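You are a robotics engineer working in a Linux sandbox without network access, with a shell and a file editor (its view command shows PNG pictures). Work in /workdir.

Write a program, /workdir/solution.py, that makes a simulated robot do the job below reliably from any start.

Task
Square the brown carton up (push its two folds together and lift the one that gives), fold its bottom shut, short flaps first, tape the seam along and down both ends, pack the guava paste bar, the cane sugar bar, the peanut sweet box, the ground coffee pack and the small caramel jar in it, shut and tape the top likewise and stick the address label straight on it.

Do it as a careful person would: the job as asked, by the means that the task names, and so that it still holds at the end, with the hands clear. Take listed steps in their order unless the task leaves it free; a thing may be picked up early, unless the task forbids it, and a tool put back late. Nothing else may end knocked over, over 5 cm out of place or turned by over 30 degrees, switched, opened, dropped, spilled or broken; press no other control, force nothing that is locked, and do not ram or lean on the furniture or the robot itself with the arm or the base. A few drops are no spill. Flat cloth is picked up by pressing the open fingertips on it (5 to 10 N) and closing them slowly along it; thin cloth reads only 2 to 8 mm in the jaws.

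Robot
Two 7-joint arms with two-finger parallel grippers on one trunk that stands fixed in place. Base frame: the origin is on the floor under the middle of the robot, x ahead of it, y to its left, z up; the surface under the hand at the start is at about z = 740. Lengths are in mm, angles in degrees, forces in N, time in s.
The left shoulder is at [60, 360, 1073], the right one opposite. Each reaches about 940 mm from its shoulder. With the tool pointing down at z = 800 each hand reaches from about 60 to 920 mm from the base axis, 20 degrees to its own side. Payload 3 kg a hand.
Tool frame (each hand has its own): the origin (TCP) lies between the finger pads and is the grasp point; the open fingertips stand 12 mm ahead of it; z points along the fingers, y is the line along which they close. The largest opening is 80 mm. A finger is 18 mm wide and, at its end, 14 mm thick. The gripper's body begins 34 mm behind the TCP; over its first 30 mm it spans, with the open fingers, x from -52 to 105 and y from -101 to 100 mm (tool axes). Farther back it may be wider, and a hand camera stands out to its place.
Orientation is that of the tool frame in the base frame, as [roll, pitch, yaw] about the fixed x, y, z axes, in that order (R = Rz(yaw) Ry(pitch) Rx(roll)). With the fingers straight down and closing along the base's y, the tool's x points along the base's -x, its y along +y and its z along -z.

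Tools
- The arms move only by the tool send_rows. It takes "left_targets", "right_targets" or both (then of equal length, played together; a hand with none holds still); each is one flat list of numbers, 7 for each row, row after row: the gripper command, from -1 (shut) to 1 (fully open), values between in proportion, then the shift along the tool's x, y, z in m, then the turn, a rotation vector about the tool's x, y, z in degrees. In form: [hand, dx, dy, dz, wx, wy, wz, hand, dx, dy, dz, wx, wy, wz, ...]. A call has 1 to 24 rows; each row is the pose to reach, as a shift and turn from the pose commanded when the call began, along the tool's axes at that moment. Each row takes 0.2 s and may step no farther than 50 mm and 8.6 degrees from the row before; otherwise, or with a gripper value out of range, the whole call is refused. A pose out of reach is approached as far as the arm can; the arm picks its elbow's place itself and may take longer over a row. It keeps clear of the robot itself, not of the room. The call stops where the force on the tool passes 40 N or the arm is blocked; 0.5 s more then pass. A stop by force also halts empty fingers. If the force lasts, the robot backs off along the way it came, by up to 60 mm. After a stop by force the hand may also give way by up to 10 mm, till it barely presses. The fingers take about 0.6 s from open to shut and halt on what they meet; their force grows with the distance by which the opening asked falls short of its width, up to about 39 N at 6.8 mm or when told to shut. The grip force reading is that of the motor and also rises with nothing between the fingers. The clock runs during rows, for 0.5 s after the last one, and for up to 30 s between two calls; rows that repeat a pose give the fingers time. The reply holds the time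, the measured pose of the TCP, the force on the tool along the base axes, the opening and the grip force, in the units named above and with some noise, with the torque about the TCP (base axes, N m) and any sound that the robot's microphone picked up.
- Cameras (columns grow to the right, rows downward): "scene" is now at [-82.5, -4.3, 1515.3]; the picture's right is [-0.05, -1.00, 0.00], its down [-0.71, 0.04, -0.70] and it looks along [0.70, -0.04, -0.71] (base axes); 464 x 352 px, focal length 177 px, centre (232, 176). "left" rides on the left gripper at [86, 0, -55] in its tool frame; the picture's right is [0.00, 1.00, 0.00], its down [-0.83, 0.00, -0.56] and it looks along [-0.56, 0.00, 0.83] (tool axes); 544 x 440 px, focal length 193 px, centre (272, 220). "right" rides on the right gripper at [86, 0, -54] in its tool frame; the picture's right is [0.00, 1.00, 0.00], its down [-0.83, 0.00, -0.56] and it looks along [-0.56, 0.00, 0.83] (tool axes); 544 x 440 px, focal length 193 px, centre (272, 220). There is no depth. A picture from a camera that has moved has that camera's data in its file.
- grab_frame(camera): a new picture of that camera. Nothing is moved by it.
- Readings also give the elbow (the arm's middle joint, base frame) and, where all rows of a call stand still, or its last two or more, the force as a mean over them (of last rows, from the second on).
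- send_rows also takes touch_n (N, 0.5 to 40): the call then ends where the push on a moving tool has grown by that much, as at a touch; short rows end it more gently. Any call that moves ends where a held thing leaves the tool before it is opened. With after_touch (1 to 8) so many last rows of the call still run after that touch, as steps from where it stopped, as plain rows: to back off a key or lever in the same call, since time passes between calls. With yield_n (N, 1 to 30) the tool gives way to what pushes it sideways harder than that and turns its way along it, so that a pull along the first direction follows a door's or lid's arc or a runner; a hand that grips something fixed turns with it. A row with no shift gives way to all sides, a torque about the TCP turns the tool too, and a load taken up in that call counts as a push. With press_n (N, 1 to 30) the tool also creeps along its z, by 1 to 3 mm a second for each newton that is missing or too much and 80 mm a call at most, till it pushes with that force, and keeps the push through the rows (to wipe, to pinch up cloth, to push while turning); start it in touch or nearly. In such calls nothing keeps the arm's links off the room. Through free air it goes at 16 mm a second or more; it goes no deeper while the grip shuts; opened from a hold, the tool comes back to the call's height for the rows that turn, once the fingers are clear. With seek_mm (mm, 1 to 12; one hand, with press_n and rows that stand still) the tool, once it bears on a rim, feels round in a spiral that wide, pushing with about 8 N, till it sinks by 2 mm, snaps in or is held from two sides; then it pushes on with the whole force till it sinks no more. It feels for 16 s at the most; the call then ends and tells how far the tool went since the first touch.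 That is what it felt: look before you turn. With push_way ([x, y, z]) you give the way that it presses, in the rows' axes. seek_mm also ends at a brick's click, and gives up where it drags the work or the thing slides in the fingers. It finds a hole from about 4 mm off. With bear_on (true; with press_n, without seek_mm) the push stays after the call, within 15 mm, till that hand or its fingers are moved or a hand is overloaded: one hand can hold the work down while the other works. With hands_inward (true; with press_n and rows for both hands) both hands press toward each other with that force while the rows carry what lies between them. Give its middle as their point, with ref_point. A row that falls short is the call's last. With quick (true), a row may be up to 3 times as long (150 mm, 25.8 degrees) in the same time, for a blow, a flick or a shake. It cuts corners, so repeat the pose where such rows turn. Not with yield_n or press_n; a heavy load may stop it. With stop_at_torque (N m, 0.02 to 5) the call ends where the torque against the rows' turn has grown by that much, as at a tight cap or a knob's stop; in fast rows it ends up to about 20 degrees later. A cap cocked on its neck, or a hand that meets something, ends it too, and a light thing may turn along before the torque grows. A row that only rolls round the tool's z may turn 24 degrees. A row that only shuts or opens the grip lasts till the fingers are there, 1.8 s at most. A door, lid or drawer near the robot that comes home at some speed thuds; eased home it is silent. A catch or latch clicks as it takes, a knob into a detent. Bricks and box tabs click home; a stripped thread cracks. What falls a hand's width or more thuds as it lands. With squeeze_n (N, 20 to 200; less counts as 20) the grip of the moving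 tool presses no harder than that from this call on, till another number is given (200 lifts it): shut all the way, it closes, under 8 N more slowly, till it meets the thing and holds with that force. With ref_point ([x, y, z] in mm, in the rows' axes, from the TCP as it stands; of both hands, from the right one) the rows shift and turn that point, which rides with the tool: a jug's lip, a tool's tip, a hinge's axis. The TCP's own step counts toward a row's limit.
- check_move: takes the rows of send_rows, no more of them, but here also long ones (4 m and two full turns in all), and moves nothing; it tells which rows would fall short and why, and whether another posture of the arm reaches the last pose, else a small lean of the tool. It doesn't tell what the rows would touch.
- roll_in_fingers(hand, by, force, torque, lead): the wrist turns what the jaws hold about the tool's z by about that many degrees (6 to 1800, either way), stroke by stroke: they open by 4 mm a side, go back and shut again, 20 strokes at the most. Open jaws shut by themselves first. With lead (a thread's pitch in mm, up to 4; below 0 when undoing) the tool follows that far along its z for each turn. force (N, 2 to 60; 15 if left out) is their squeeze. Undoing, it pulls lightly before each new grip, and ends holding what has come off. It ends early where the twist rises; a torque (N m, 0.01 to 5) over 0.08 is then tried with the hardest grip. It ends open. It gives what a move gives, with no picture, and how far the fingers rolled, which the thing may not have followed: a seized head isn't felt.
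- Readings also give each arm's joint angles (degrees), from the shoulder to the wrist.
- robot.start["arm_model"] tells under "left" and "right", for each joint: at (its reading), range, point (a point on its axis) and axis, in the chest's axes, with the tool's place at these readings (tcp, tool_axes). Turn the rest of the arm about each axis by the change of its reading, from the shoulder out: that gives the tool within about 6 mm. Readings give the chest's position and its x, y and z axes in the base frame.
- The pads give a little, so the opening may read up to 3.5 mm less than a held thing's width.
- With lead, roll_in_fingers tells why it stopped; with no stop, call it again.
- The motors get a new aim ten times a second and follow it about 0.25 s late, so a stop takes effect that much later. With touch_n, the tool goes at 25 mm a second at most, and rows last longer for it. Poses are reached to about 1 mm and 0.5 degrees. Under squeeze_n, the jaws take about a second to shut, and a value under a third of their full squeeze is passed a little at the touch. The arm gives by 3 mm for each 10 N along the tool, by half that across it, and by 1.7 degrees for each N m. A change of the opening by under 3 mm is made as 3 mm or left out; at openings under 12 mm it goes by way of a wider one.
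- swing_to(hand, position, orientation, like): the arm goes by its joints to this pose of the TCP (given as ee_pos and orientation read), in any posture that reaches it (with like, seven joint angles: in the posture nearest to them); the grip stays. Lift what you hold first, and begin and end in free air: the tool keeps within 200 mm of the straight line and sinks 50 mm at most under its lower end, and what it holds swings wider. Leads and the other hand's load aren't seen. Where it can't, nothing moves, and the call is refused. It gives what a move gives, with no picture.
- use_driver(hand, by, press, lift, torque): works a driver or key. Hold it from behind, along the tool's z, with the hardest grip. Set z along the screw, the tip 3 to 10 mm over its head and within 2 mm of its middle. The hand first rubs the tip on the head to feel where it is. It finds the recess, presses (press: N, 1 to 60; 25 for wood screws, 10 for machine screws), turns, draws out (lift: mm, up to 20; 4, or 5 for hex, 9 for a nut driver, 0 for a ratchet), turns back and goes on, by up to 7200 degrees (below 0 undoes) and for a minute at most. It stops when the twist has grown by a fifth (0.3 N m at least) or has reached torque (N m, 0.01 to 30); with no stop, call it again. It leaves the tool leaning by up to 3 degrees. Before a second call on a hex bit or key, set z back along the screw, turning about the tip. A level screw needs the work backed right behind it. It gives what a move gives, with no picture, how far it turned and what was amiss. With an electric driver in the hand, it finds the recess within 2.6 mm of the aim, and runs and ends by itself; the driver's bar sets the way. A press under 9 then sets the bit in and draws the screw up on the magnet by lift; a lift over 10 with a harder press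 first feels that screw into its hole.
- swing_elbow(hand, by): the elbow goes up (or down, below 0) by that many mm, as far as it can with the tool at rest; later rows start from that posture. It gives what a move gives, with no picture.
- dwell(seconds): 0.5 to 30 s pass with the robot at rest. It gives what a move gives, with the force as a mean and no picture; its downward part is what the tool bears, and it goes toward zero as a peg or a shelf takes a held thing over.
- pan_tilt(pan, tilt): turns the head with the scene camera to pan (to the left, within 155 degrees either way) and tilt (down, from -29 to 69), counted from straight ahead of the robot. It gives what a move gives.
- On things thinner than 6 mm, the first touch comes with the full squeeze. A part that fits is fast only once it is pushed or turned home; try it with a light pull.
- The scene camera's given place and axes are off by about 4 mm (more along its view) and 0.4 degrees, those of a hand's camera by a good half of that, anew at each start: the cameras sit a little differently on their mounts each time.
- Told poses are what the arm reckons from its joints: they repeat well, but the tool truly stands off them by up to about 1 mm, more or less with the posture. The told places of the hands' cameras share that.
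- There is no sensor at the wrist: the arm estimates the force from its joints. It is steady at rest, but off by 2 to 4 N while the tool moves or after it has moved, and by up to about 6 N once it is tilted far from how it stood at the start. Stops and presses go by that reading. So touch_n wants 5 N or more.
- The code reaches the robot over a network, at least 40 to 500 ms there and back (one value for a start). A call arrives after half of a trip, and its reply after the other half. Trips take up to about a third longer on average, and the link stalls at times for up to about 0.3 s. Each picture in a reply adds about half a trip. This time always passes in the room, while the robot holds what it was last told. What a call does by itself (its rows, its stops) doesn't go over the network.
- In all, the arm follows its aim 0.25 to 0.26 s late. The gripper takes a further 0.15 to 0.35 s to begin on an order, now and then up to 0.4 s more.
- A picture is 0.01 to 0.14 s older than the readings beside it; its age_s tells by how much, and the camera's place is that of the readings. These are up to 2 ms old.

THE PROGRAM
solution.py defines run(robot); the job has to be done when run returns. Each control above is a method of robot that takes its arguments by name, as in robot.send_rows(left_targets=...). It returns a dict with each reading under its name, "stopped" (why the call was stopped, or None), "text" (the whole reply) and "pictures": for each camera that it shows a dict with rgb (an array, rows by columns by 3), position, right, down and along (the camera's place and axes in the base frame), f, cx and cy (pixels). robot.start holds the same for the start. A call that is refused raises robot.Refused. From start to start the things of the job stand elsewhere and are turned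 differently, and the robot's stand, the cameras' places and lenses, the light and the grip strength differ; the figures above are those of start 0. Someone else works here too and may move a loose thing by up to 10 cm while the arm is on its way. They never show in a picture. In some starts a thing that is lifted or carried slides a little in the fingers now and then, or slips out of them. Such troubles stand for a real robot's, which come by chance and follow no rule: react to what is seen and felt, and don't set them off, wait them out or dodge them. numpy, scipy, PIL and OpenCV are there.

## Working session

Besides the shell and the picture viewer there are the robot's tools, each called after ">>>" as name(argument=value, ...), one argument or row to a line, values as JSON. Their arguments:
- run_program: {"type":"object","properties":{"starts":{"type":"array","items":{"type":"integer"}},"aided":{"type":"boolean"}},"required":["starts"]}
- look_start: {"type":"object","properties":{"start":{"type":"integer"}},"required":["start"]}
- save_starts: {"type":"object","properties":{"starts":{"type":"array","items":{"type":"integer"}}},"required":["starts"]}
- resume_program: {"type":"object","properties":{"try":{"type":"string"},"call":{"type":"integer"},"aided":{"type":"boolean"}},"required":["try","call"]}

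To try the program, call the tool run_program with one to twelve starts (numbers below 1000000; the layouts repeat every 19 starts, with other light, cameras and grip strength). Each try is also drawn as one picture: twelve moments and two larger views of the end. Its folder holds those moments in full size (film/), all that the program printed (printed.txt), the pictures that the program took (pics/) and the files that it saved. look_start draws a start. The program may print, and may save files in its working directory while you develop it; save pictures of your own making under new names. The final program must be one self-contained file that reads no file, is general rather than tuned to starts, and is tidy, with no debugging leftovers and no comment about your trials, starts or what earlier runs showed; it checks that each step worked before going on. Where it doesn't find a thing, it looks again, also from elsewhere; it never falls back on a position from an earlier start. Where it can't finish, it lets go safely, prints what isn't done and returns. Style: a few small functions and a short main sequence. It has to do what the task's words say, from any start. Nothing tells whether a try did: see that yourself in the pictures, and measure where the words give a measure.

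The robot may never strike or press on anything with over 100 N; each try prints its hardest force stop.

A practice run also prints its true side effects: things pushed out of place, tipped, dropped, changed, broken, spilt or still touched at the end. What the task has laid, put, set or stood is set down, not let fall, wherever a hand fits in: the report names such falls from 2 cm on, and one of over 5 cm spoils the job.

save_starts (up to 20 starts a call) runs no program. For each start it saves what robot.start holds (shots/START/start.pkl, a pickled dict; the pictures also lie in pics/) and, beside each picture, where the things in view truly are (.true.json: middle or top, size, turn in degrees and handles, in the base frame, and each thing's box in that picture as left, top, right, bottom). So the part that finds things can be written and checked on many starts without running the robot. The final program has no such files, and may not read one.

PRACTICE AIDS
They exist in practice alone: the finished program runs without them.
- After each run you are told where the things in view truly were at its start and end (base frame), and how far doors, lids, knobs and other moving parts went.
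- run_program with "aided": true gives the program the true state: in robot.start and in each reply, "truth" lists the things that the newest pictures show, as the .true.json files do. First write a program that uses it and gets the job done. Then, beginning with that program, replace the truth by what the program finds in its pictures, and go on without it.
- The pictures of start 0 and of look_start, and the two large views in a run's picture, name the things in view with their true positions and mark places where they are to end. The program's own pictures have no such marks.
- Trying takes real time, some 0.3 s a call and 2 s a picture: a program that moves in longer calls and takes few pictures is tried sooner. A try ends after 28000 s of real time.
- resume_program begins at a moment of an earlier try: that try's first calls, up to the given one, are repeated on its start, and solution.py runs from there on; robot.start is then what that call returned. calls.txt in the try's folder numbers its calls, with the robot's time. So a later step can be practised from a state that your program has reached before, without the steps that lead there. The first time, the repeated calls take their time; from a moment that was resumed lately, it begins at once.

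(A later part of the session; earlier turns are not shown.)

```bash
cd /workdir/runs; grep -v "^FIT.*tape gun" 153_start137/log.txt | sed -n '/take_gun/,$p' | cut -c1-165 | head -70
```

```text
  114 t235 tape_shut>take_gun r[648 -234 798] F[4 1 -3] w21.8
  115 t237 tape_shut>take_gun r[647 -235 888] F[2 1 -3] w21.8
  116 t242 tape_far_end>bring_gun_round r[740 -239 894] F[2 -1 -1] w21.8 q[9 52 2 62 -2 87 -15]
  117 t246 tape_far_end>bring_gun_round r[896 -173 950] F[3 2 1] w21.8 q[-14 72 37 49 50 57 -45]
  118 t247 bring_gun_round>elbow r[896 -173 950] F[2 0 0] w21.8 q[-25 86 71 52 8 49 -33]
  119 t250 tape_far_end>hold_down l[566 85 1003] F[-2 2 4] w80.0
  120 t252 tape_far_end>hold_down l[566 86 950] F[-2 2 8] w80.0
  121 t254 hold_down>press l[567 85 942] F[-7 8 28] w79.2
  122 t255 tape_shut>tape_far_end r[890 -170 946] F[2 2 1] w21.8
  123 t258 g>feel_wall r[859 -146 947] F[4 1 1] w21.8 stopped in row 12 (right hand): the force on the tool changed by as much as was asked; the commanded pose now l
FELT feel_wall 129.4
  124 t260 tape_shut>tape_far_end r[861 -147 968] F[4 1 4] w21.8
  125 t262 tape_shut>tape_far_end r[869 -152 945] F[2 2 0] w21.8
  126 t264 g>feel_wall r[860 -145 945] F[2 2 0] w21.8 stopped in row 6 (right hand): the force on the tool changed by as much as was asked; the commanded pose now li
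FELT feel_wall 129.4
  127 t266 tape_shut>tape_far_end r[859 -146 968] F[4 2 4] w21.8
  128 t268 tape_shut>tape_far_end r[869 -153 946] F[2 3 1] w21.8
FAIL 7 tape the bottom Failed the tape has not taken hold @ tape_shut>tape_far_end>require
    bbf=86 btf=1 fbf=90 lbf=90 lw=90 rbf=90
PRINT Trouble at 'tape the bottom': the tape has not taken hold
  132 t271 let_go r[869 -152 985] F[2 3 0] w21.8
  133 t272 let_go>withdraw r[830 -162 1085] F[2 3 2] w21.8
  134 t276 let_go>withdraw r[621 -331 1086] F[2 1 0] w21.8
  135 t281 let_go>carry r[647 -234 1080] F[2 1 -4] w21.8
  136 t284 let_go r[649 -233 799] F[3 2 -3] w21.8
  137 t286 let_go>lower r[647 -234 769] F[1 0 -3] w21.8
  138 t288 let_go>grip r[648 -234 770] F[3 0 2] w39.8
  139 t290 let_go r[647 -234 1000] F[3 0 2] w39.8
  140 t294 swing>arrive r[620 -330 1100] F[1 0 4] w39.8 q[-6 1 10 112 0 66 3]
  141 t296 let_go>grip l[567 85 942] F[-5 5 28] w79.6
  142 t298 let_go l[566 85 970] F[-1 2 1] w80.0
  143 t299 let_go>withdraw l[530 103 1069] F[-1 2 2] w80.0
  144 t303 let_go>withdraw l[621 330 1083] F[-2 1 4] w80.0
  145 t304 swing>arrive l[620 330 1100] F[-2 0 2] w80.0 q[-4 1 7 113 0 66 3]
  146 t307 swing>arrive l[600 262 1190] F[-1 2 3] w80.0 q[-2 -4 5 108 23 76 -93]
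  147 t310 swing>arrive r[601 -178 1190] F[1 -1 5] w39.8 q[-1 -2 13 106 23 73 -85]
FIT 148 card 0.98 bottom up 628 65 -33.6 c90 flaps [91 34 46 52] | true in [627 68 921] yaw 146.0 bw [578 -3 876] bbf=52 btf=1 fbf=45 ftf=1 lbf=87 lw=90 rbf=88
STEP 7 tape the bottom n=149 t=310
  150 t316 swing>arrive r[620 -330 1100] F[1 -1 3] w39.8 q[-6 1 9 113 0 66 3]
  152 t320 swing>arrive l[578 207 1030] F[-1 1 3] w80.0 q[4 1 13 124 0 55 -62]
  153 t322 swing>arrive r[680 -77 1030] F[-1 -1 4] w39.8 q[23 26 1 89 -1 66 -77]
  154 t324 lay_out_for_taping>shift_carton l[577 206 990] F[-3 1 2] w62.0 r[679 -78 990] F[1 1 4] w62.0
  155 t325 shift_carton>carry_between l[576 207 917] F[-3 2 2] w62.0 r[680 -78 917] F[2 -3 4] w62.0
  156 t326 shift_carton>carry_between l[579 195 917] F[-2 3 4] w50.2 r[677 -67 918] F[5 -3 5] w50.0
  157 t327 shift_carton>carry_between l[580 192 917] F[-6 14 5] w50.4 r[678 -65 918] F[6 -10 3] w50.2
  158 t329 shift_carton>carry_between l[590 194 917] F[-8 11 5] w50.6 r[663 -71 918] F[6 -10 4] w50.4
  159 t330 shift_carton>carry_between l[590 209 917] F[-2 -1 2] w61.6 r[663 -84 917] F[0 0 3] w62.4
  160 t332 shift_carton>carry_between l[590 208 1030] F[-2 3 1] w61.6 r[662 -85 1030] F[0 0 2] w62.4
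  161 t333 swing>arrive l[600 283 1190] F[-1 1 2] w61.6 q[-5 -4 5 108 23 77 -94]
  162 t335 swing>arrive r[600 -157 1189] F[-1 1 4] w62.4 q[13 -1 1 106 22 72 -82]
FIT 163 card 0.98 bottom up 628 59 -35.7 c88 flaps [91 44 48 52] | true in [627 68 921] yaw 146.0 bw [572 -6 876] bbf=53 fbf=46 ftf=1 lbf=89 lw=88 rbf=89
  165 t338 swing>arrive l[658 222 1097] F[-1 0 2] w61.6 q[2 6 10 110 4 55 -25]
  166 t340 swing>arrive r[580 -219 976] F[4 1 1] w62.4 q[12 0 2 141 -36 18 -123]
  167 t342 approach>approach r[580 -218 885] F[2 1 1] w40.4
FELT room tape g 14
  169 t343 hold_gun>take r[629 -230 806] F[4 1 0] w40.4
  170 t346 hold_gun>take r[647 -232 769] F[3 2 2] w40.4
  171 t348 take>grip r[647 -232 769] F[2 1 4] w21.8
  172 t350 tape_shut>take_gun r[647 -232 799] F[3 2 -4] w21.8
  173 t351 tape_shut>take_gun r[646 -233 889] F[2 2 -5] w21.8
  174 t357 tape_far_end>bring_gun_round r[760 -216 896] F[0 -3 -3] w21.8 q[13 60 -2 48 1 93 -17]
  175 t360 tape_far_end>bring_gun_round r[897 -151 944] F[1 2 2] w21.8 q[-4 82 32 26 41 67 -33] right hand out of reach, approached as far as the arm can: row 12 (ro
FAIL 7 tape the bottom Failed a pose was out of reach @ tape_shut>tape_far_end>bring_gun_round>move><genexpr>>play>require
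    bbf=53 fbf=46 ftf=1 lbf=89 lw=88 rbf=89
PRINT Trouble at 'tape the bottom': a pose was out of reach
  179 t363 let_go r[897 -151 983] F[2 0 2] w21.8
  180 t365 let_go>withdraw r[857 -162 1083] F[2 1 1] w21.8
  181 t369 let_go>withdraw r[620 -329 1084] F[2 1 2] w21.8
  182 t374 let_go>carry r[646 -232 1080] F[3 1 -3] w21.8
  183 t377 let_go r[648 -232 798] F[3 1 -4] w21.8
```

```bash
cd /workdir/dev; wc -l p/*.py; sed -n 60,200p ../runs/153_start137/log.txt 2>/dev/null | cut -c1-220 || ls ..
```

```text
  297 p/a_core.py
  151 p/b_shapes.py
  153 p/c_see.py
  148 p/d_bench.py
  152 p/e_square.py
  104 p/f_flaps.py
  301 p/g_tape.py
   79 p/h_flip.py
  107 p/i_pack.py
   84 p/j_label.py
   66 p/k_main.py
 1642 total
  144 t303 let_go>withdraw l[621 330 1083] F[-2 1 4] w80.0
  145 t304 swing>arrive l[620 330 1100] F[-2 0 2] w80.0 q[-4 1 7 113 0 66 3]
  146 t307 swing>arrive l[600 262 1190] F[-1 2 3] w80.0 q[-2 -4 5 108 23 76 -93]
  147 t310 swing>arrive r[601 -178 1190] F[1 -1 5] w39.8 q[-1 -2 13 106 23 73 -85]
FIT 148 card 0.98 bottom up 628 65 -33.6 c90 flaps [91 34 46 52] | true in [627 68 921] yaw 146.0 bw [578 -3 876] bbf=52 btf=1 fbf=45 ftf=1 lbf=87 lw=90 rbf=88
STEP 7 tape the bottom n=149 t=310
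  150 t316 swing>arrive r[620 -330 1100] F[1 -1 3] w39.8 q[-6 1 9 113 0 66 3]
FIT 151 tape gun 0.86 586 -220 -11 | err -4.5 3.0 -0.8 tilt 0
FIT 151 tape gun 0.63 576 -216 173 | err -15.5 7.2 -177.4 tilt 0
FIT 151 tape gun 0.59 594 -220 168 | err 2.8 3.2 177.9 tilt 0
FIT 151 tape gun 0.72 688 -218 -159 | err 96.5 4.8 -148.9 tilt 0
FIT 151 tape gun 0.72 586 -211 -1 | err -4.5 12.0 8.8 tilt 0
FIT 151 tape gun 0.72 688 -220 -170 | err 97.5 2.5 -159.6 tilt 0
FIT 151 tape gun 0.72 688 -220 -170 | err 97.5 2.5 -159.6 tilt 0
  152 t320 swing>arrive l[578 207 1030] F[-1 1 3] w80.0 q[4 1 13 124 0 55 -62]
  153 t322 swing>arrive r[680 -77 1030] F[-1 -1 4] w39.8 q[23 26 1 89 -1 66 -77]
  154 t324 lay_out_for_taping>shift_carton l[577 206 990] F[-3 1 2] w62.0 r[679 -78 990] F[1 1 4] w62.0
  155 t325 shift_carton>carry_between l[576 207 917] F[-3 2 2] w62.0 r[680 -78 917] F[2 -3 4] w62.0
  156 t326 shift_carton>carry_between l[579 195 917] F[-2 3 4] w50.2 r[677 -67 918] F[5 -3 5] w50.0
  157 t327 shift_carton>carry_between l[580 192 917] F[-6 14 5] w50.4 r[678 -65 918] F[6 -10 3] w50.2
  158 t329 shift_carton>carry_between l[590 194 917] F[-8 11 5] w50.6 r[663 -71 918] F[6 -10 4] w50.4
  159 t330 shift_carton>carry_between l[590 209 917] F[-2 -1 2] w61.6 r[663 -84 917] F[0 0 3] w62.4
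  160 t332 shift_carton>carry_between l[590 208 1030] F[-2 3 1] w61.6 r[662 -85 1030] F[0 0 2] w62.4
  161 t333 swing>arrive l[600 283 1190] F[-1 1 2] w61.6 q[-5 -4 5 108 23 77 -94]
  162 t335 swing>arrive r[600 -157 1189] F[-1 1 4] w62.4 q[13 -1 1 106 22 72 -82]
FIT 163 card 0.98 bottom up 628 59 -35.7 c88 flaps [91 44 48 52] | true in [627 68 921] yaw 146.0 bw [572 -6 876] bbf=53 fbf=46 ftf=1 lbf=89 lw=88 rbf=89
  165 t338 swing>arrive l[658 222 1097] F[-1 0 2] w61.6 q[2 6 10 110 4 55 -25]
  166 t340 swing>arrive r[580 -219 976] F[4 1 1] w62.4 q[12 0 2 141 -36 18 -123]
  167 t342 approach>approach r[580 -218 885] F[2 1 1] w40.4
FIT 168 tape gun 0.94 597 -224 -10 | err 6.0 -0.5 -0.4 tilt 0
FELT room tape g 14
  169 t343 hold_gun>take r[629 -230 806] F[4 1 0] w40.4
  170 t346 hold_gun>take r[647 -232 769] F[3 2 2] w40.4
  171 t348 take>grip r[647 -232 769] F[2 1 4] w21.8
  172 t350 tape_shut>take_gun r[647 -232 799] F[3 2 -4] w21.8
  173 t351 tape_shut>take_gun r[646 -233 889] F[2 2 -5] w21.8
  174 t357 tape_far_end>bring_gun_round r[760 -216 896] F[0 -3 -3] w21.8 q[13 60 -2 48 1 93 -17]
  175 t360 tape_far_end>bring_gun_round r[897 -151 944] F[1 2 2] w21.8 q[-4 82 32 26 41 67 -33] right hand out of reach, approached as far as the arm can: row 12 (row 12: the arm is stretched; short by 15.0 mm and 7.0 de
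FAIL 7 tape the bottom Failed a pose was out of reach @ tape_shut>tape_far_end>bring_gun_round>move><genexpr>>play>require
    bbf=53 fbf=46 ftf=1 lbf=89 lw=88 rbf=89
PRINT Trouble at 'tape the bottom': a pose was out of reach
  179 t363 let_go r[897 -151 983] F[2 0 2] w21.8
  180 t365 let_go>withdraw r[857 -162 1083] F[2 1 1] w21.8
  181 t369 let_go>withdraw r[620 -329 1084] F[2 1 2] w21.8
  182 t374 let_go>carry r[646 -232 1080] F[3 1 -3] w21.8
  183 t377 let_go r[648 -232 798] F[3 1 -4] w21.8
  184 t379 let_go>lower r[647 -232 770] F[2 0 -1] w21.8
  185 t381 let_go>grip r[647 -232 769] F[1 1 2] w39.8
  186 t383 let_go r[646 -232 999] F[3 0 2] w39.8
  187 t386 swing>arrive r[620 -330 1100] F[1 -1 1] w39.8 q[-14 1 17 113 0 66 3]
  188 t388 let_go>grip l[658 221 1097] F[-1 1 2] w61.6
  189 t390 let_go l[658 221 1136] F[-2 2 1] w61.6
  190 t392 let_go>withdraw l[620 230 1200] F[-2 2 -1] w61.6
  191 t393 let_go>withdraw l[619 330 1201] F[0 1 3] w61.6
  192 t395 swing>arrive l[620 330 1100] F[-2 0 2] w61.6 q[-3 1 6 113 0 66 3]
  193 t398 swing>arrive l[600 279 1190] F[-2 1 3] w61.6 q[-2 -4 3 108 23 77 -94]
  194 t401 swing>arrive r[600 -160 1190] F[0 -1 2] w39.8 q[-7 -2 21 106 23 72 -83]
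FIT 195 card 0.99 bottom up 628 59 -35.9 c88 flaps [91 44 47 52] | true in [627 68 921] yaw 146.0 bw [572 -6 876] bbf=53 fbf=46 ftf=1 lbf=89 lw=88 rbf=89
STEP 7 tape the bottom n=196 t=401
  197 t405 swing>arrive r[620 -330 1100] F[1 0 1] w39.8 q[-12 1 15 113 0 66 3]
FIT 198 tape gun 0.84 588 -218 -11 | err -4.0 2.8 0.2 tilt 0
FIT 198 tape gun 0.57 586 -216 168 | err -6.0 5.2 179.5 tilt 0
FIT 198 tape gun 0.79 585 -215 -10 | err -7.2 6.0 1.5 tilt 0
FIT 198 tape gun 0.71 690 -217 -159 | err 97.5 4.0 -148.2 tilt 0
FIT 198 tape gun 0.71 692 -222 -171 | err 100.5 -1.0 -159.8 tilt 0
FIT 198 tape gun 0.72 692 -220 -170 | err 100.0 1.0 -159.0 tilt 0
FIT 198 tape gun 0.72 692 -220 -170 | err 100.0 1.0 -159.0 tilt 0
  199 t409 swing>arrive l[582 203 1030] F[-2 2 0] w61.6 q[5 2 12 122 0 55 -64]
  200 t412 swing>arrive r[673 -85 1030] F[3 -1 3] w39.8 q[23 24 2 92 -1 64 -75]
  201 t413 lay_out_for_taping>shift_carton l[582 202 990] F[-1 1 3] w61.6 r[673 -86 990] F[0 0 4] w62.0
  202 t414 shift_carton>carry_between l[581 202 917] F[-2 3 2] w61.6 r[673 -86 917] F[0 -2 3] w62.0
  203 t415 shift_carton>carry_between l[584 190 917] F[-1 2 4] w49.6 r[671 -73 917] F[1 -1 4] w49.8
  204 t416 shift_carton>carry_between l[584 188 917] F[-8 13 4] w50.0 r[673 -72 917] F[5 -10 2] w50.2
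  205 t418 shift_carton>carry_between l[590 193 917] F[-7 10 4] w50.0 r[663 -71 917] F[5 -8 3] w50.4
  206 t420 shift_carton>carry_between l[590 210 917] F[0 2 2] w62.0 r[662 -84 917] F[2 -1 3] w62.2
  207 t421 shift_carton>carry_between l[590 209 1030] F[-2 2 0] w62.0 r[662 -84 1029] F[1 0 2] w62.2
  208 t422 swing>arrive l[600 282 1190] F[-1 2 2] w62.0 q[-3 -4 4 108 23 77 -94]
  209 t424 swing>arrive r[600 -158 1190] F[0 0 4] w62.2 q[12 -2 2 106 22 72 -82]
FIT 210 card 0.98 bottom up 628 57 -36.5 c88 flaps [91 43 47 52] | true in [627 68 921] yaw 146.0 bw [572 -6 876] bbf=53 fbf=46 ftf=1 lbf=89 lw=88 rbf=89
  212 t427 swing>arrive l[661 220 1097] F[-2 3 2] w62.0 q[3 6 9 109 4 56 -26]
  213 t429 swing>arrive r[580 -217 976] F[2 0 0] w62.2 q[12 0 2 141 -36 18 -122]
  214 t430 approach>approach r[582 -216 887] F[4 2 2] w40.2
FIT 215 tape gun 0.94 598 -222 -11 | err 6.0 -1.2 0.2 tilt 0
FELT room tape g 15
  216 t432 hold_gun>take r[629 -228 804] F[2 0 0] w40.2
  217 t434 hold_gun>take r[648 -232 770] F[3 0 1] w40.2
  218 t436 take>grip r[648 -232 769] F[5 0 0] w21.8
  219 t438 tape_shut>take_gun r[648 -232 799] F[4 2 -3] w21.8
  220 t439 tape_shut>take_gun r[648 -233 889] F[2 2 -4] w21.8
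  221 t445 tape_far_end>bring_gun_round r[756 -219 896] F[0 -3 -1] w21.8 q[13 57 -2 54 0 90 -16]
  222 t448 tape_far_end>bring_gun_round r[903 -154 943] F[0 2 -1] w21.8 q[-4 83 32 25 46 66 -35] right hand out of reach, approached as far as the arm can: row 12 (row 12: the arm is stretched; short by 7.0 mm and 3.0 de
FAIL 7 tape the bottom Failed a pose was out of reach @ tape_shut>tape_far_end>bring_gun_round>move><genexpr>>play>require
    bbf=53 fbf=46 ftf=2 lbf=89 lw=88 rbf=89
PRINT Trouble at 'tape the bottom': a pose was out of reach
  226 t451 let_go r[903 -153 983] F[1 2 0] w21.8
  227 t453 let_go>withdraw r[864 -162 1083] F[2 2 1] w21.8
  228 t456 let_go>withdraw r[620 -330 1083] F[1 1 0] w21.8
  229 t462 let_go>carry r[646 -231 1080] F[3 1 -3] w21.8
  230 t465 let_go r[651 -233 800] F[3 1 -2] w21.8
  231 t468 let_go>lower r[647 -231 769] F[2 1 0] w21.8
  232 t470 let_go>grip r[647 -230 769] F[4 3 0] w39.8
  233 t472 let_go r[647 -230 998] F[3 1 1] w39.8
  234 t475 swing>arrive r[620 -330 1100] F[1 -1 4] w39.8 q[-13 1 16 113 0 66 3]
  235 t477 let_go>grip l[661 219 1097] F[-2 1 2] w62.0
  236 t479 let_go l[661 219 1138] F[-2 2 -2] w62.0
  237 t480 let_go>withdraw l[622 228 1200] F[0 2 0] w62.0
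  238 t482 let_go>withdraw l[620 330 1201] F[-1 2 3] w62.0
  239 t484 swing>arrive l[620 330 1099] F[-2 3 3] w62.0 q[-2 1 5 113 0 66 3]
  240 t487 swing>arrive l[600 277 1190] F[-1 0 2] w62.0 q[-1 -4 2 108 23 77 -94]
  241 t490 swing>arrive r[600 -163 1190] F[2 0 4] w39.8 q[-6 -2 20 106 23 72 -83]
FIT 242 card 0.98 bottom up 628 57 -36.5 c88 flaps [91 43 46 54] | true in [627 68 921] yaw 146.0 bw [572 -6 876] bbf=53 fbf=46 ftf=2 lbf=89 lw=88 rbf=89
STEP 7 tape the bottom n=243 t=490
  244 t494 swing>arrive r[620 -331 1100] F[1 -3 2] w39.8 q[-11 1 14 113 0 66 3]
FIT 245 tape gun 0.87 587 -217 -12 | err -5.0 3.0 -0.5 tilt 0
FIT 245 tape gun 0.82 590 -215 -11 | err -2.0 5.2 0.2 tilt 0
FIT 245 tape gun 0.73 690 -219 -160 | err 98.0 1.0 -149.0 tilt 0
FIT 245 tape gun 0.73 690 -219 -160 | err 98.0 1.0 -149.0 tilt 0
FIT 245 tape gun 0.55 592 -213 172 | err -0.5 7.0 -177.1 tilt 0
FIT 245 tape gun 0.74 588 -208 -2 | err -4.0 12.5 9.0 tilt 0
FIT 245 tape gun 0.72 689 -220 -172 | err 97.0 0.5 -160.5 tilt 0
  246 t498 swing>arrive l[583 201 1030] F[0 2 2] w62.0 q[6 2 11 122 0 56 -64]
  247 t501 swing>arrive r[672 -87 1030] F[0 0 2] w39.8 q[23 23 2 93 -1 64 -74]
  248 t502 lay_out_for_taping>shift_carton l[584 202 990] F[-2 2 2] w62.0 r[672 -88 990] F[1 0 3] w62.0
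  249 t503 shift_carton>carry_between l[583 202 918] F[-2 3 4] w62.0 r[671 -88 917] F[1 -1 3] w62.0
  250 t505 shift_carton>carry_between l[586 189 918] F[-2 2 4] w50.0 r[670 -75 917] F[1 -3 2] w49.8
  251 t506 shift_carton>carry_between l[585 187 917] F[-6 11 4] w50.4 r[672 -74 917] F[5 -11 2] w50.4
  252 t508 shift_carton>carry_between l[590 194 917] F[-8 12 6] w50.8 r[664 -71 917] F[7 -10 3] w50.4
  253 t509 shift_carton>carry_between l[590 210 917] F[-3 0 2] w61.6 r[663 -84 917] F[2 0 2] w62.4
  254 t511 shift_carton>carry_between l[590 210 1030] F[-1 2 2] w61.6 r[663 -84 1029] F[1 -2 1] w62.4
  255 t512 swing>arrive l[600 282 1190] F[-2 0 4] w61.6 q[-2 -4 3 108 23 77 -94]
  256 t514 swing>arrive r[600 -157 1190] F[1 -3 4] w62.4 q[12 -2 2 106 22 72 -82]
FIT 257 card 0.98 bottom up 626 57 -36.5 c88 flaps [91 44 46 54] | true in [627 68 921] yaw 146.0 bw [571 -6 876] bbf=53 fbf=46 ftf=2 lbf=89 lw=88 rbf=89
  259 t517 swing>arrive l[659 219 1097] F[-1 2 3] w61.6 q[-4 6 17 110 3 55 -25]
  260 t520 swing>arrive r[580 -215 976] F[3 0 2] w62.4 q[12 0 3 141 -37 19 -121]
  261 t521 approach>approach r[580 -216 886] F[3 1 1] w40.4
FIT 262 tape gun 0.94 599 -220 -12 | err 6.8 0.5 -0.5 tilt 0
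  263 t522 swing>arrive r[592 -218 975] F[4 1 0] w40.4 q[-8 2 22 139 -37 19 -122]
  264 t524 approach>approach r[592 -218 886] F[3 2 0] w40.4
FIT 265 tape gun 0.94 598 -220 -12 | err 6.0 -0.2 -0.5 tilt 0
FELT room tape g 17
  266 t526 hold_gun>take r[630 -227 805] F[4 1 1] w40.4
```

```bash
cd /workdir/dev; cat p/a_*.py; cat p/h_*.py
```

```text
"""Make up a carton, pack it, tape it shut and label it with a two-armed robot.

Lengths are in mm, angles in degrees and forces in N, in the robot's base frame.
A way point is (position, rotation, jaw opening); a None or missing entry stays as it is.
"""
from collections import namedtuple
from contextlib import suppress
from dataclasses import dataclass, replace
from functools import partial
from itertools import product

import cv2
import numpy as np
from scipy.ndimage import binary_erosion, binary_fill_holes
from scipy.spatial.transform import Rotation

X, Y, Z = np.eye(3)
TABLE = 740.0
SIDES = {"left": 1, "right": -1}
SHOULDERS = {hand: np.array([60.0, 360 * side, 1073]) for hand, side in SIDES.items()}
RESTS = {hand: np.array([620.0, 330 * side, 1100]) for hand, side in SIDES.items()}


class Failed(Exception):
    """A step did not work."""


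def require(condition, complaint):
    if not condition:
        raise Failed(complaint)


# ---------------------------------------------------------------- geometry

def vec(*values):
    return np.array(values, float)


def unit(v):
    return v / np.linalg.norm(v)


def cs(angle):
    return np.cos(np.radians(angle)), np.sin(np.radians(angle))


def heading(yaw):
    return vec(*cs(yaw), 0)


def bearing(v):
    return np.degrees(np.arctan2(v[1], v[0]))


def turn(axis, angle):
    return cv2.Rodrigues(axis * np.radians(angle))[0]


def frame(z, x):
    """Axes with that z, and x as near to the given one as it can be."""
    z = unit(z)
    x = unit(x - z * (x @ z))
    return np.column_stack([x, np.cross(z, x), z])


def down(camera, pitch=0.0, roll=0.0):
    """Fingers down, the camera toward a level direction and raised by pitch."""
    c, s = cs(pitch)
    return turn(camera, roll) @ frame(s * camera - c * Z, camera)


def raised(point, height):
    return (point[0] + height * Z, *point[1:])


def steps(start, end, step):
    return np.linspace(start, end, int(np.ceil(abs(end - start) / step)) + 1)


def roomiest(options, clearance, enough):
    """The first option that leaves room enough, else the one that leaves most."""
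    tried = []
    for option in options:
        tried.append((clearance(option), option))
        if tried[-1][0] >= enough:
            break
    return max(tried, key=lambda result: result[0])[1]


# ---------------------------------------------------------------- the arms

def nearer(hand, point):
    return point - 40 * unit((point - SHOULDERS[hand]) * (1, 1, 0))


class Linkage:
    """An arm's joints, after the robot's own model of them."""

    def __init__(self, start, hand):
        model, chest = start["arm_model"][hand], vec(*start["chest position"])
        self.hand, self.zero, self.axes = hand, vec(*model["at"]), np.array(model["axis"], float)
        self.points, self.tcp, self.tool = model["point"] + chest, model["tcp"] + chest, np.transpose(model["tool_axes"])
        self.low, self.high = np.transpose(model["range"])
        self.low[3] = 37  # the elbow is as good as stretched there
        self.low[4], self.high[4] = -105, 105  # farther on, the wrist has flipped over

    def forward(self, angles):
        """The tool's pose, and how each joint moves it."""
        R, shift, points, axes = np.eye(3), np.zeros(3), [], []
        for point, axis, angle in zip(self.points, self.axes, angles - self.zero):
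            points.append(R @ point + shift)
            axes.append(R @ axis)
            R = turn(axes[-1], angle) @ R
            shift = points[-1] - R @ point
        p = R @ self.tcp + shift
        return p, R @ self.tool, np.vstack([np.cross(axes, p - points).T / 300, np.transpose(axes)])

    def reach(self, angles, p, R):
        """Joint angles near the given ones that give a pose, and how far they keep from their ends and a straight wrist."""
        for _ in range(20):
            there, axes, jacobian = self.forward(angles)
            error = np.r_[(p - there) / 300, cv2.Rodrigues(R @ axes.T)[0].ravel()]
            if np.linalg.norm(error) < 0.004:
                return angles, min(*(angles - self.low), *(self.high - angles), 8 + abs(angles[5]))
            push = np.linalg.solve(jacobian @ jacobian.T + 0.001 * np.eye(6), error)
            angles = angles + np.degrees(jacobian.T @ push) * min(1, 0.4 / np.linalg.norm(error))
        return angles, -90

    def usual(self, p, R, swivel=0):
        """Roughly the joint angles for a pose with the elbow up, or swivelled aside."""
        azimuth = -SIDES[self.hand] * bearing(p - 200 * R[:, 2] - SHOULDERS[self.hand])
        last = azimuth + SIDES[self.hand] * bearing(-R[:, 0])
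        return vec(azimuth - 0.7 * swivel, 25, swivel, 105, 0, 60, (last + 225) % 360 - 225)

    def posture(self, ways):
        """The joint angles in which to begin these way points, and how far they then keep from their ends."""
        def trial(swivel):
            results = [(self.usual(*ways[0][:2], swivel), 90)]
            for way in ways:
                results.append(self.reach(results[-1][0], *way[:2]))
            return results[1][0], min(margin for _, margin in results)

        return roomiest(map(trial, (0, 35, -35)), lambda result: result[1], 20)


class Arms:
    """Leads the hands through way points and keeps the newest readings."""

    def __init__(self, robot):
        self.robot, self.last, self.sounds, self.fallen = robot, robot.start, [], False
        self.linkage = {hand: Linkage(robot.start, hand) for hand in SIDES}
        self.aim = {hand: (*self.pose(hand), 0 if self.last[hand + "_finger_force"] > 8
                           else self.width(hand)) for hand in SIDES}

    def pose(self, hand):
        angles = self.last[hand + "_orientation"]
        return (vec(*self.last[hand + "_ee_pos"]),
                Rotation.from_euler("xyz", angles, degrees=True).as_matrix())

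    def force(self, hand):
        return vec(*self.last[hand + "_force"])

    def width(self, hand):
        return min(80.0, self.last[hand + "_width"])

    def call(self, tool, hands, **arguments):
        """Use a tool that moves. True if it ended at a touch that was asked for."""
        self.last = getattr(self.robot, tool)(**arguments)
        text, stopped = self.last["text"], self.last["stopped"] or ""
        for line in text.splitlines():
            if line.startswith("heard:"):
                self.sounds += line[6:].replace(",", " ").split()
        for hand in hands:
            self.aim[hand] = (*self.pose(hand), self.aim[hand][2])
        if "left the tool" in stopped:
            self.fallen = True
            raise Failed("it slipped out of the fingers")
        if "as much as was asked" in stopped:
            return True
        require(not stopped, stopped)
        return False

    def play(self, paths, **options):
        """Send way points, one for each row, as one call."""
        before = dict(self.aim)
        for hand, path in paths.items():
            origin, axes, _ = before[hand]
            options[hand + "_targets"] = [round(float(value), 6) for p, R, opening in path for value in (
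                opening / 40 - 1, *axes.T @ (p - origin) / 1000,
                *Rotation.from_matrix(axes.T @ R).as_rotvec(degrees=True))]
            self.aim[hand] = path[-1]
        if self.call("send_rows", paths, **options):
            return True
        for hand, path in paths.items():
            p, R, opening = path[-1]
            (there, axes), force = self.pose(hand), self.force(hand)
            if "out of reach" in self.last["text"]:
                require(np.linalg.norm(there - p) < 8 and np.trace(axes.T @ R) > 2.995, "a pose was out of reach")
            elif "press_n" in options:
                way = before[hand][1] @ options.get("push_way", Z)
                self.aim[hand] = (there + way * max(0, -force @ way) / 2.7, R, opening)
            elif np.linalg.norm(there - p) < 15 and (
                    np.linalg.norm(p - before[hand][0]) < 60 or np.linalg.norm(force) > 5):
                self.aim[hand] = path[-1]
        return False

    def move(self, left=None, right=None, step=35.0, swivel=7.5, **options):
        """Go through way points in straight lines, step and swivel being the most for a row."""
        goals = {hand: way if isinstance(way, list) else [way]
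                 for hand, way in (("left", left), ("right", right)) if way is not None}
        paths = {hand: [self.aim[hand]] for hand in goals}
        for i in range(max(map(len, goals.values()))):
            legs = {}
            for hand, way in goals.items():
                start, given = paths[hand][-1], (*way[min(i, len(way) - 1)], None, None)
                p, R, opening = (old if new is None else new for old, new in zip(start, given))
                legs[hand] = (start, p - start[0], Rotation.from_matrix(start[1].T @ R).as_rotvec(), opening)
            rows = int(np.ceil(max(max(1, np.linalg.norm(shift) / step, np.degrees(np.linalg.norm(spin)) / swivel)
                                   for _, shift, spin, _ in legs.values()) - 1e-6))
            for (hand, (start, shift, spin, opening)), k in product(legs.items(), np.arange(1, rows + 1) / rows):
                paths[hand].append((start[0] + k * shift, start[1] @ Rotation.from_rotvec(k * spin).as_matrix(), opening))
        return any(self.play({hand: path[i:i + 24] for hand, path in paths.items()}, **options)
                   for i in range(1, len(paths[hand]), 24))

    def shift(self, hand, by, **options):
        return self.move(**{hand: (self.aim[hand][0] + by,)}, **options)

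    def grip(self, hand, opening):
        self.move(**{hand: [(None, None, opening)] * 5})

    def press(self, hand, force, way, rows=8, **options):
        """Creep along a direction until the hand pushes with that force."""
        self.move(**{hand: [self.aim[hand]] * rows}, **self.pushing(hand, force, way), **options)

    def rub(self, hand, by, force, way, **options):
        """Shift the hand while it pushes along another direction."""
        self.shift(hand, by, **self.pushing(hand, force, way), **options)

    def pushing(self, hand, force, way):
        return dict(press_n=force, push_way=(self.aim[hand][1].T @ way).tolist())

    def withdraw(self, hand):
        """Go up and over to the hand's own side, as far as the arm gets without turning the hand."""
        p = self.aim[hand][0]
        height = np.clip(p[2] + 100, 1080, max(1200, p[2]))
        for place in (nearer(hand, p) if p[2] > 900 else p, RESTS[hand]):
            with suppress(Failed):
                self.move(**{hand: (vec(*place[:2], height),)}, step=20)

    def swing(self, hand, position, rotation, like=None):
        """Go by the joints to a pose in free air or to just short of it, if need be by way of the hand's resting place."""
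        def go(p, R, posture):
            with suppress(self.robot.Refused):
                self.call("swing_to", [hand], hand=hand, position=p.tolist(), like=[*map(float, posture)],
                          orientation=Rotation.from_matrix(R).as_euler("xyz", degrees=True).tolist())
                return True

        def arrive():
            return go(position, rotation, like) or go(nearer(hand, position), rotation, like)

        linkage = self.linkage[hand]
        like = linkage.usual(position, rotation) if like is None else like
        if not arrive():
            self.withdraw(hand)
            now, rest = vec(*self.last[hand + "_joint angles"]), linkage.posture([(RESTS[hand], down(-X))])[0]
            for angles in np.linspace(now, rest, 2 + int(abs(now - rest).max() / 70))[1:]:
                (x, y, z), R, _ = linkage.forward(angles)
                go(vec(x, y, max(z, 1050)), R, angles)
            require(arrive(), "the arm finds no way there")

    def carry(self, hand, position, rotation):
        """Go to a pose in a straight line if the joints allow it, else up and round by the joints."""
        p, R, _ = self.aim[hand]
        angles, spin = vec(*self.last[hand + "_joint angles"]), cv2.Rodrigues(R.T @ rotation)[0]
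        for k in np.linspace(0, 1, 9)[1:]:
            angles, margin = self.linkage[hand].reach(angles, p + k * (position - p), R @ cv2.Rodrigues(k * spin)[0])
            if margin < 8:
                self.move(**{hand: lifted(self.aim[hand])})
                self.swing(hand, position + 120 * Z, rotation)
                break
        self.move(**{hand: (position, rotation)})

    def lower(self, hand, position):
        """Go down to a place, or until the load stands on something."""
        for _ in range(4):
            height = self.aim[hand][0][2]
            if not self.move(**{hand: (position,)}, step=5, touch_n=10) or self.aim[hand][0][2] > height - 3:
                return

    def elbow(self, hand, height):
        self.call("swing_elbow", [], hand=hand, by=float(height - self.last[hand + "_elbow"][2]))

    def park(self, *hands):
        for hand in hands or SIDES:
            self.swing(hand, RESTS[hand], down(-X))


# ---------------------------------------------------------------- turning the carton over

def round_corners(x, y, z, yaw, apart):
    """Both hands' open fingers round two opposite upright edges of the carton."""
    def way(side):
        out = -side * heading(yaw - 45)
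        return vec(x, y, z) + side * turn(Z, yaw) @ vec(-120, 88.5, 0) + (apart - 16) * out, down(out), 50 + 12 * (apart > 10)
    return {hand: way(side) for hand, side in SIDES.items()}


def on_end_walls(x, y, z, roll_, apart):
    """Both hands' fingertips on the end walls of the carton, which lies along y and is rolled about it."""
    c, s = cs(np.interp(roll_, (0, 180), (8, -8)))

    def way(out):
        R = turn(Y, roll_) @ frame(-c * out - s * Z, s * out - c * Z)
        return vec(x, y, z) + (123.6 + 9 * abs(s) + apart) * out - 12 * R[:, 2], R, 80
    return {hand: way(side * Y) for hand, side in SIDES.items()}


def carry_between(bench, hold, places, squeeze):
    """Close in on the carton with both hands, take it through the places and let go."""
    bench.move(**hold(*places[0], 18))
    bench.move(**hold(*places[0], 5), step=8)
    bench.move(**hold(*places[0], -squeeze), step=2.5)
    for start, end in zip(places, places[1:]):
        bench.move(**in_turn(*(hold(*place, -squeeze) for place in np.linspace(start, end, 7)[1:])), step=20, swivel=6)
    bench.move(**hold(*places[-1], 18), step=6)
    bench.move(**hold(*places[-1][:2], 1030, places[-1][3], 18))


def shift_carton(bench, x, y, yaw):
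    """Slide the carton, its upper flaps folded in, along the table."""
    carton, z = bench.carton, RIMS[bench.carton.stance] - 10
    for hand, (p, R, _) in round_corners(carton.x, carton.y, 1030, carton.yaw, 18).items():
        bench.swing(hand, p, R)
    bench.move(**round_corners(carton.x, carton.y, z + 73, carton.yaw, 18))
    carry_between(bench, round_corners, [(carton.x, carton.y, z, carton.yaw), (x, y, z, yaw)], 1)
    bench.carton = replace(carton, x=x, y=y, yaw=yaw)


def turn_over(bench):
    carton = bench.carton

    def clearance(spot):
        hands = [*on_end_walls(*spot, 848, 0, 25).values(), *on_end_walls(*spot, 821, 180, 18).values()]
        footprint = block((*spot, TABLE + 10), (2 * SIDE, 2 * END + 30, 20))
        return min(room(hands, bench.obstacles()), gap(skin(footprint), bench.obstacles()))

    x, y = roomiest([(x, y) for y in nearest_first(carton.y, -130, 130, 10) for x in (630, 612)], clearance, 5)
    shift_carton(bench, x, y, -90)
    bench.move(**on_end_walls(x, y, 1020, 0, 25))
    carry_between(bench, on_end_walls, [(x, y, z, roll_) for z, roll_ in (
        (848, 0), (950, 0), (950, 90), (950, 180), (840, 180), (821, 180))], 6)
    bench.carton = Carton(x, y, -90, "upright")
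    bench.measure_carton()


def move_to_work_spot(bench):
    """Lead the open carton by its right long flap."""
    carton, goal = bench.carton, replace(bench.carton, **work_spot(bench))

    def pinch(share, height):
        there = replace(carton, **{name: np.interp(share, (0, 1), (getattr(carton, name), getattr(goal, name)))
                                   for name in ("x", "y", "yaw")})
        return there.at(0, -SIDE, height), down(there.u)

    bench.park("left")
    bench.swing("right", *pinch(0, 190))
    bench.move(right=[(*pinch(0, 135), 40), pinch(0, 65)])
    bench.grip("right", 0)
    bench.move(right=[pinch(share, 67) for share in np.linspace(0, 1, 9)], step=12)
    bench.grip("right", 40)
    bench.move(right=pinch(1, 190))
    bench.carton = goal
    carton = bench.measure_carton()
    require(np.hypot(carton.x - goal.x, carton.y - goal.y) < 15, "the carton has not come along")
```

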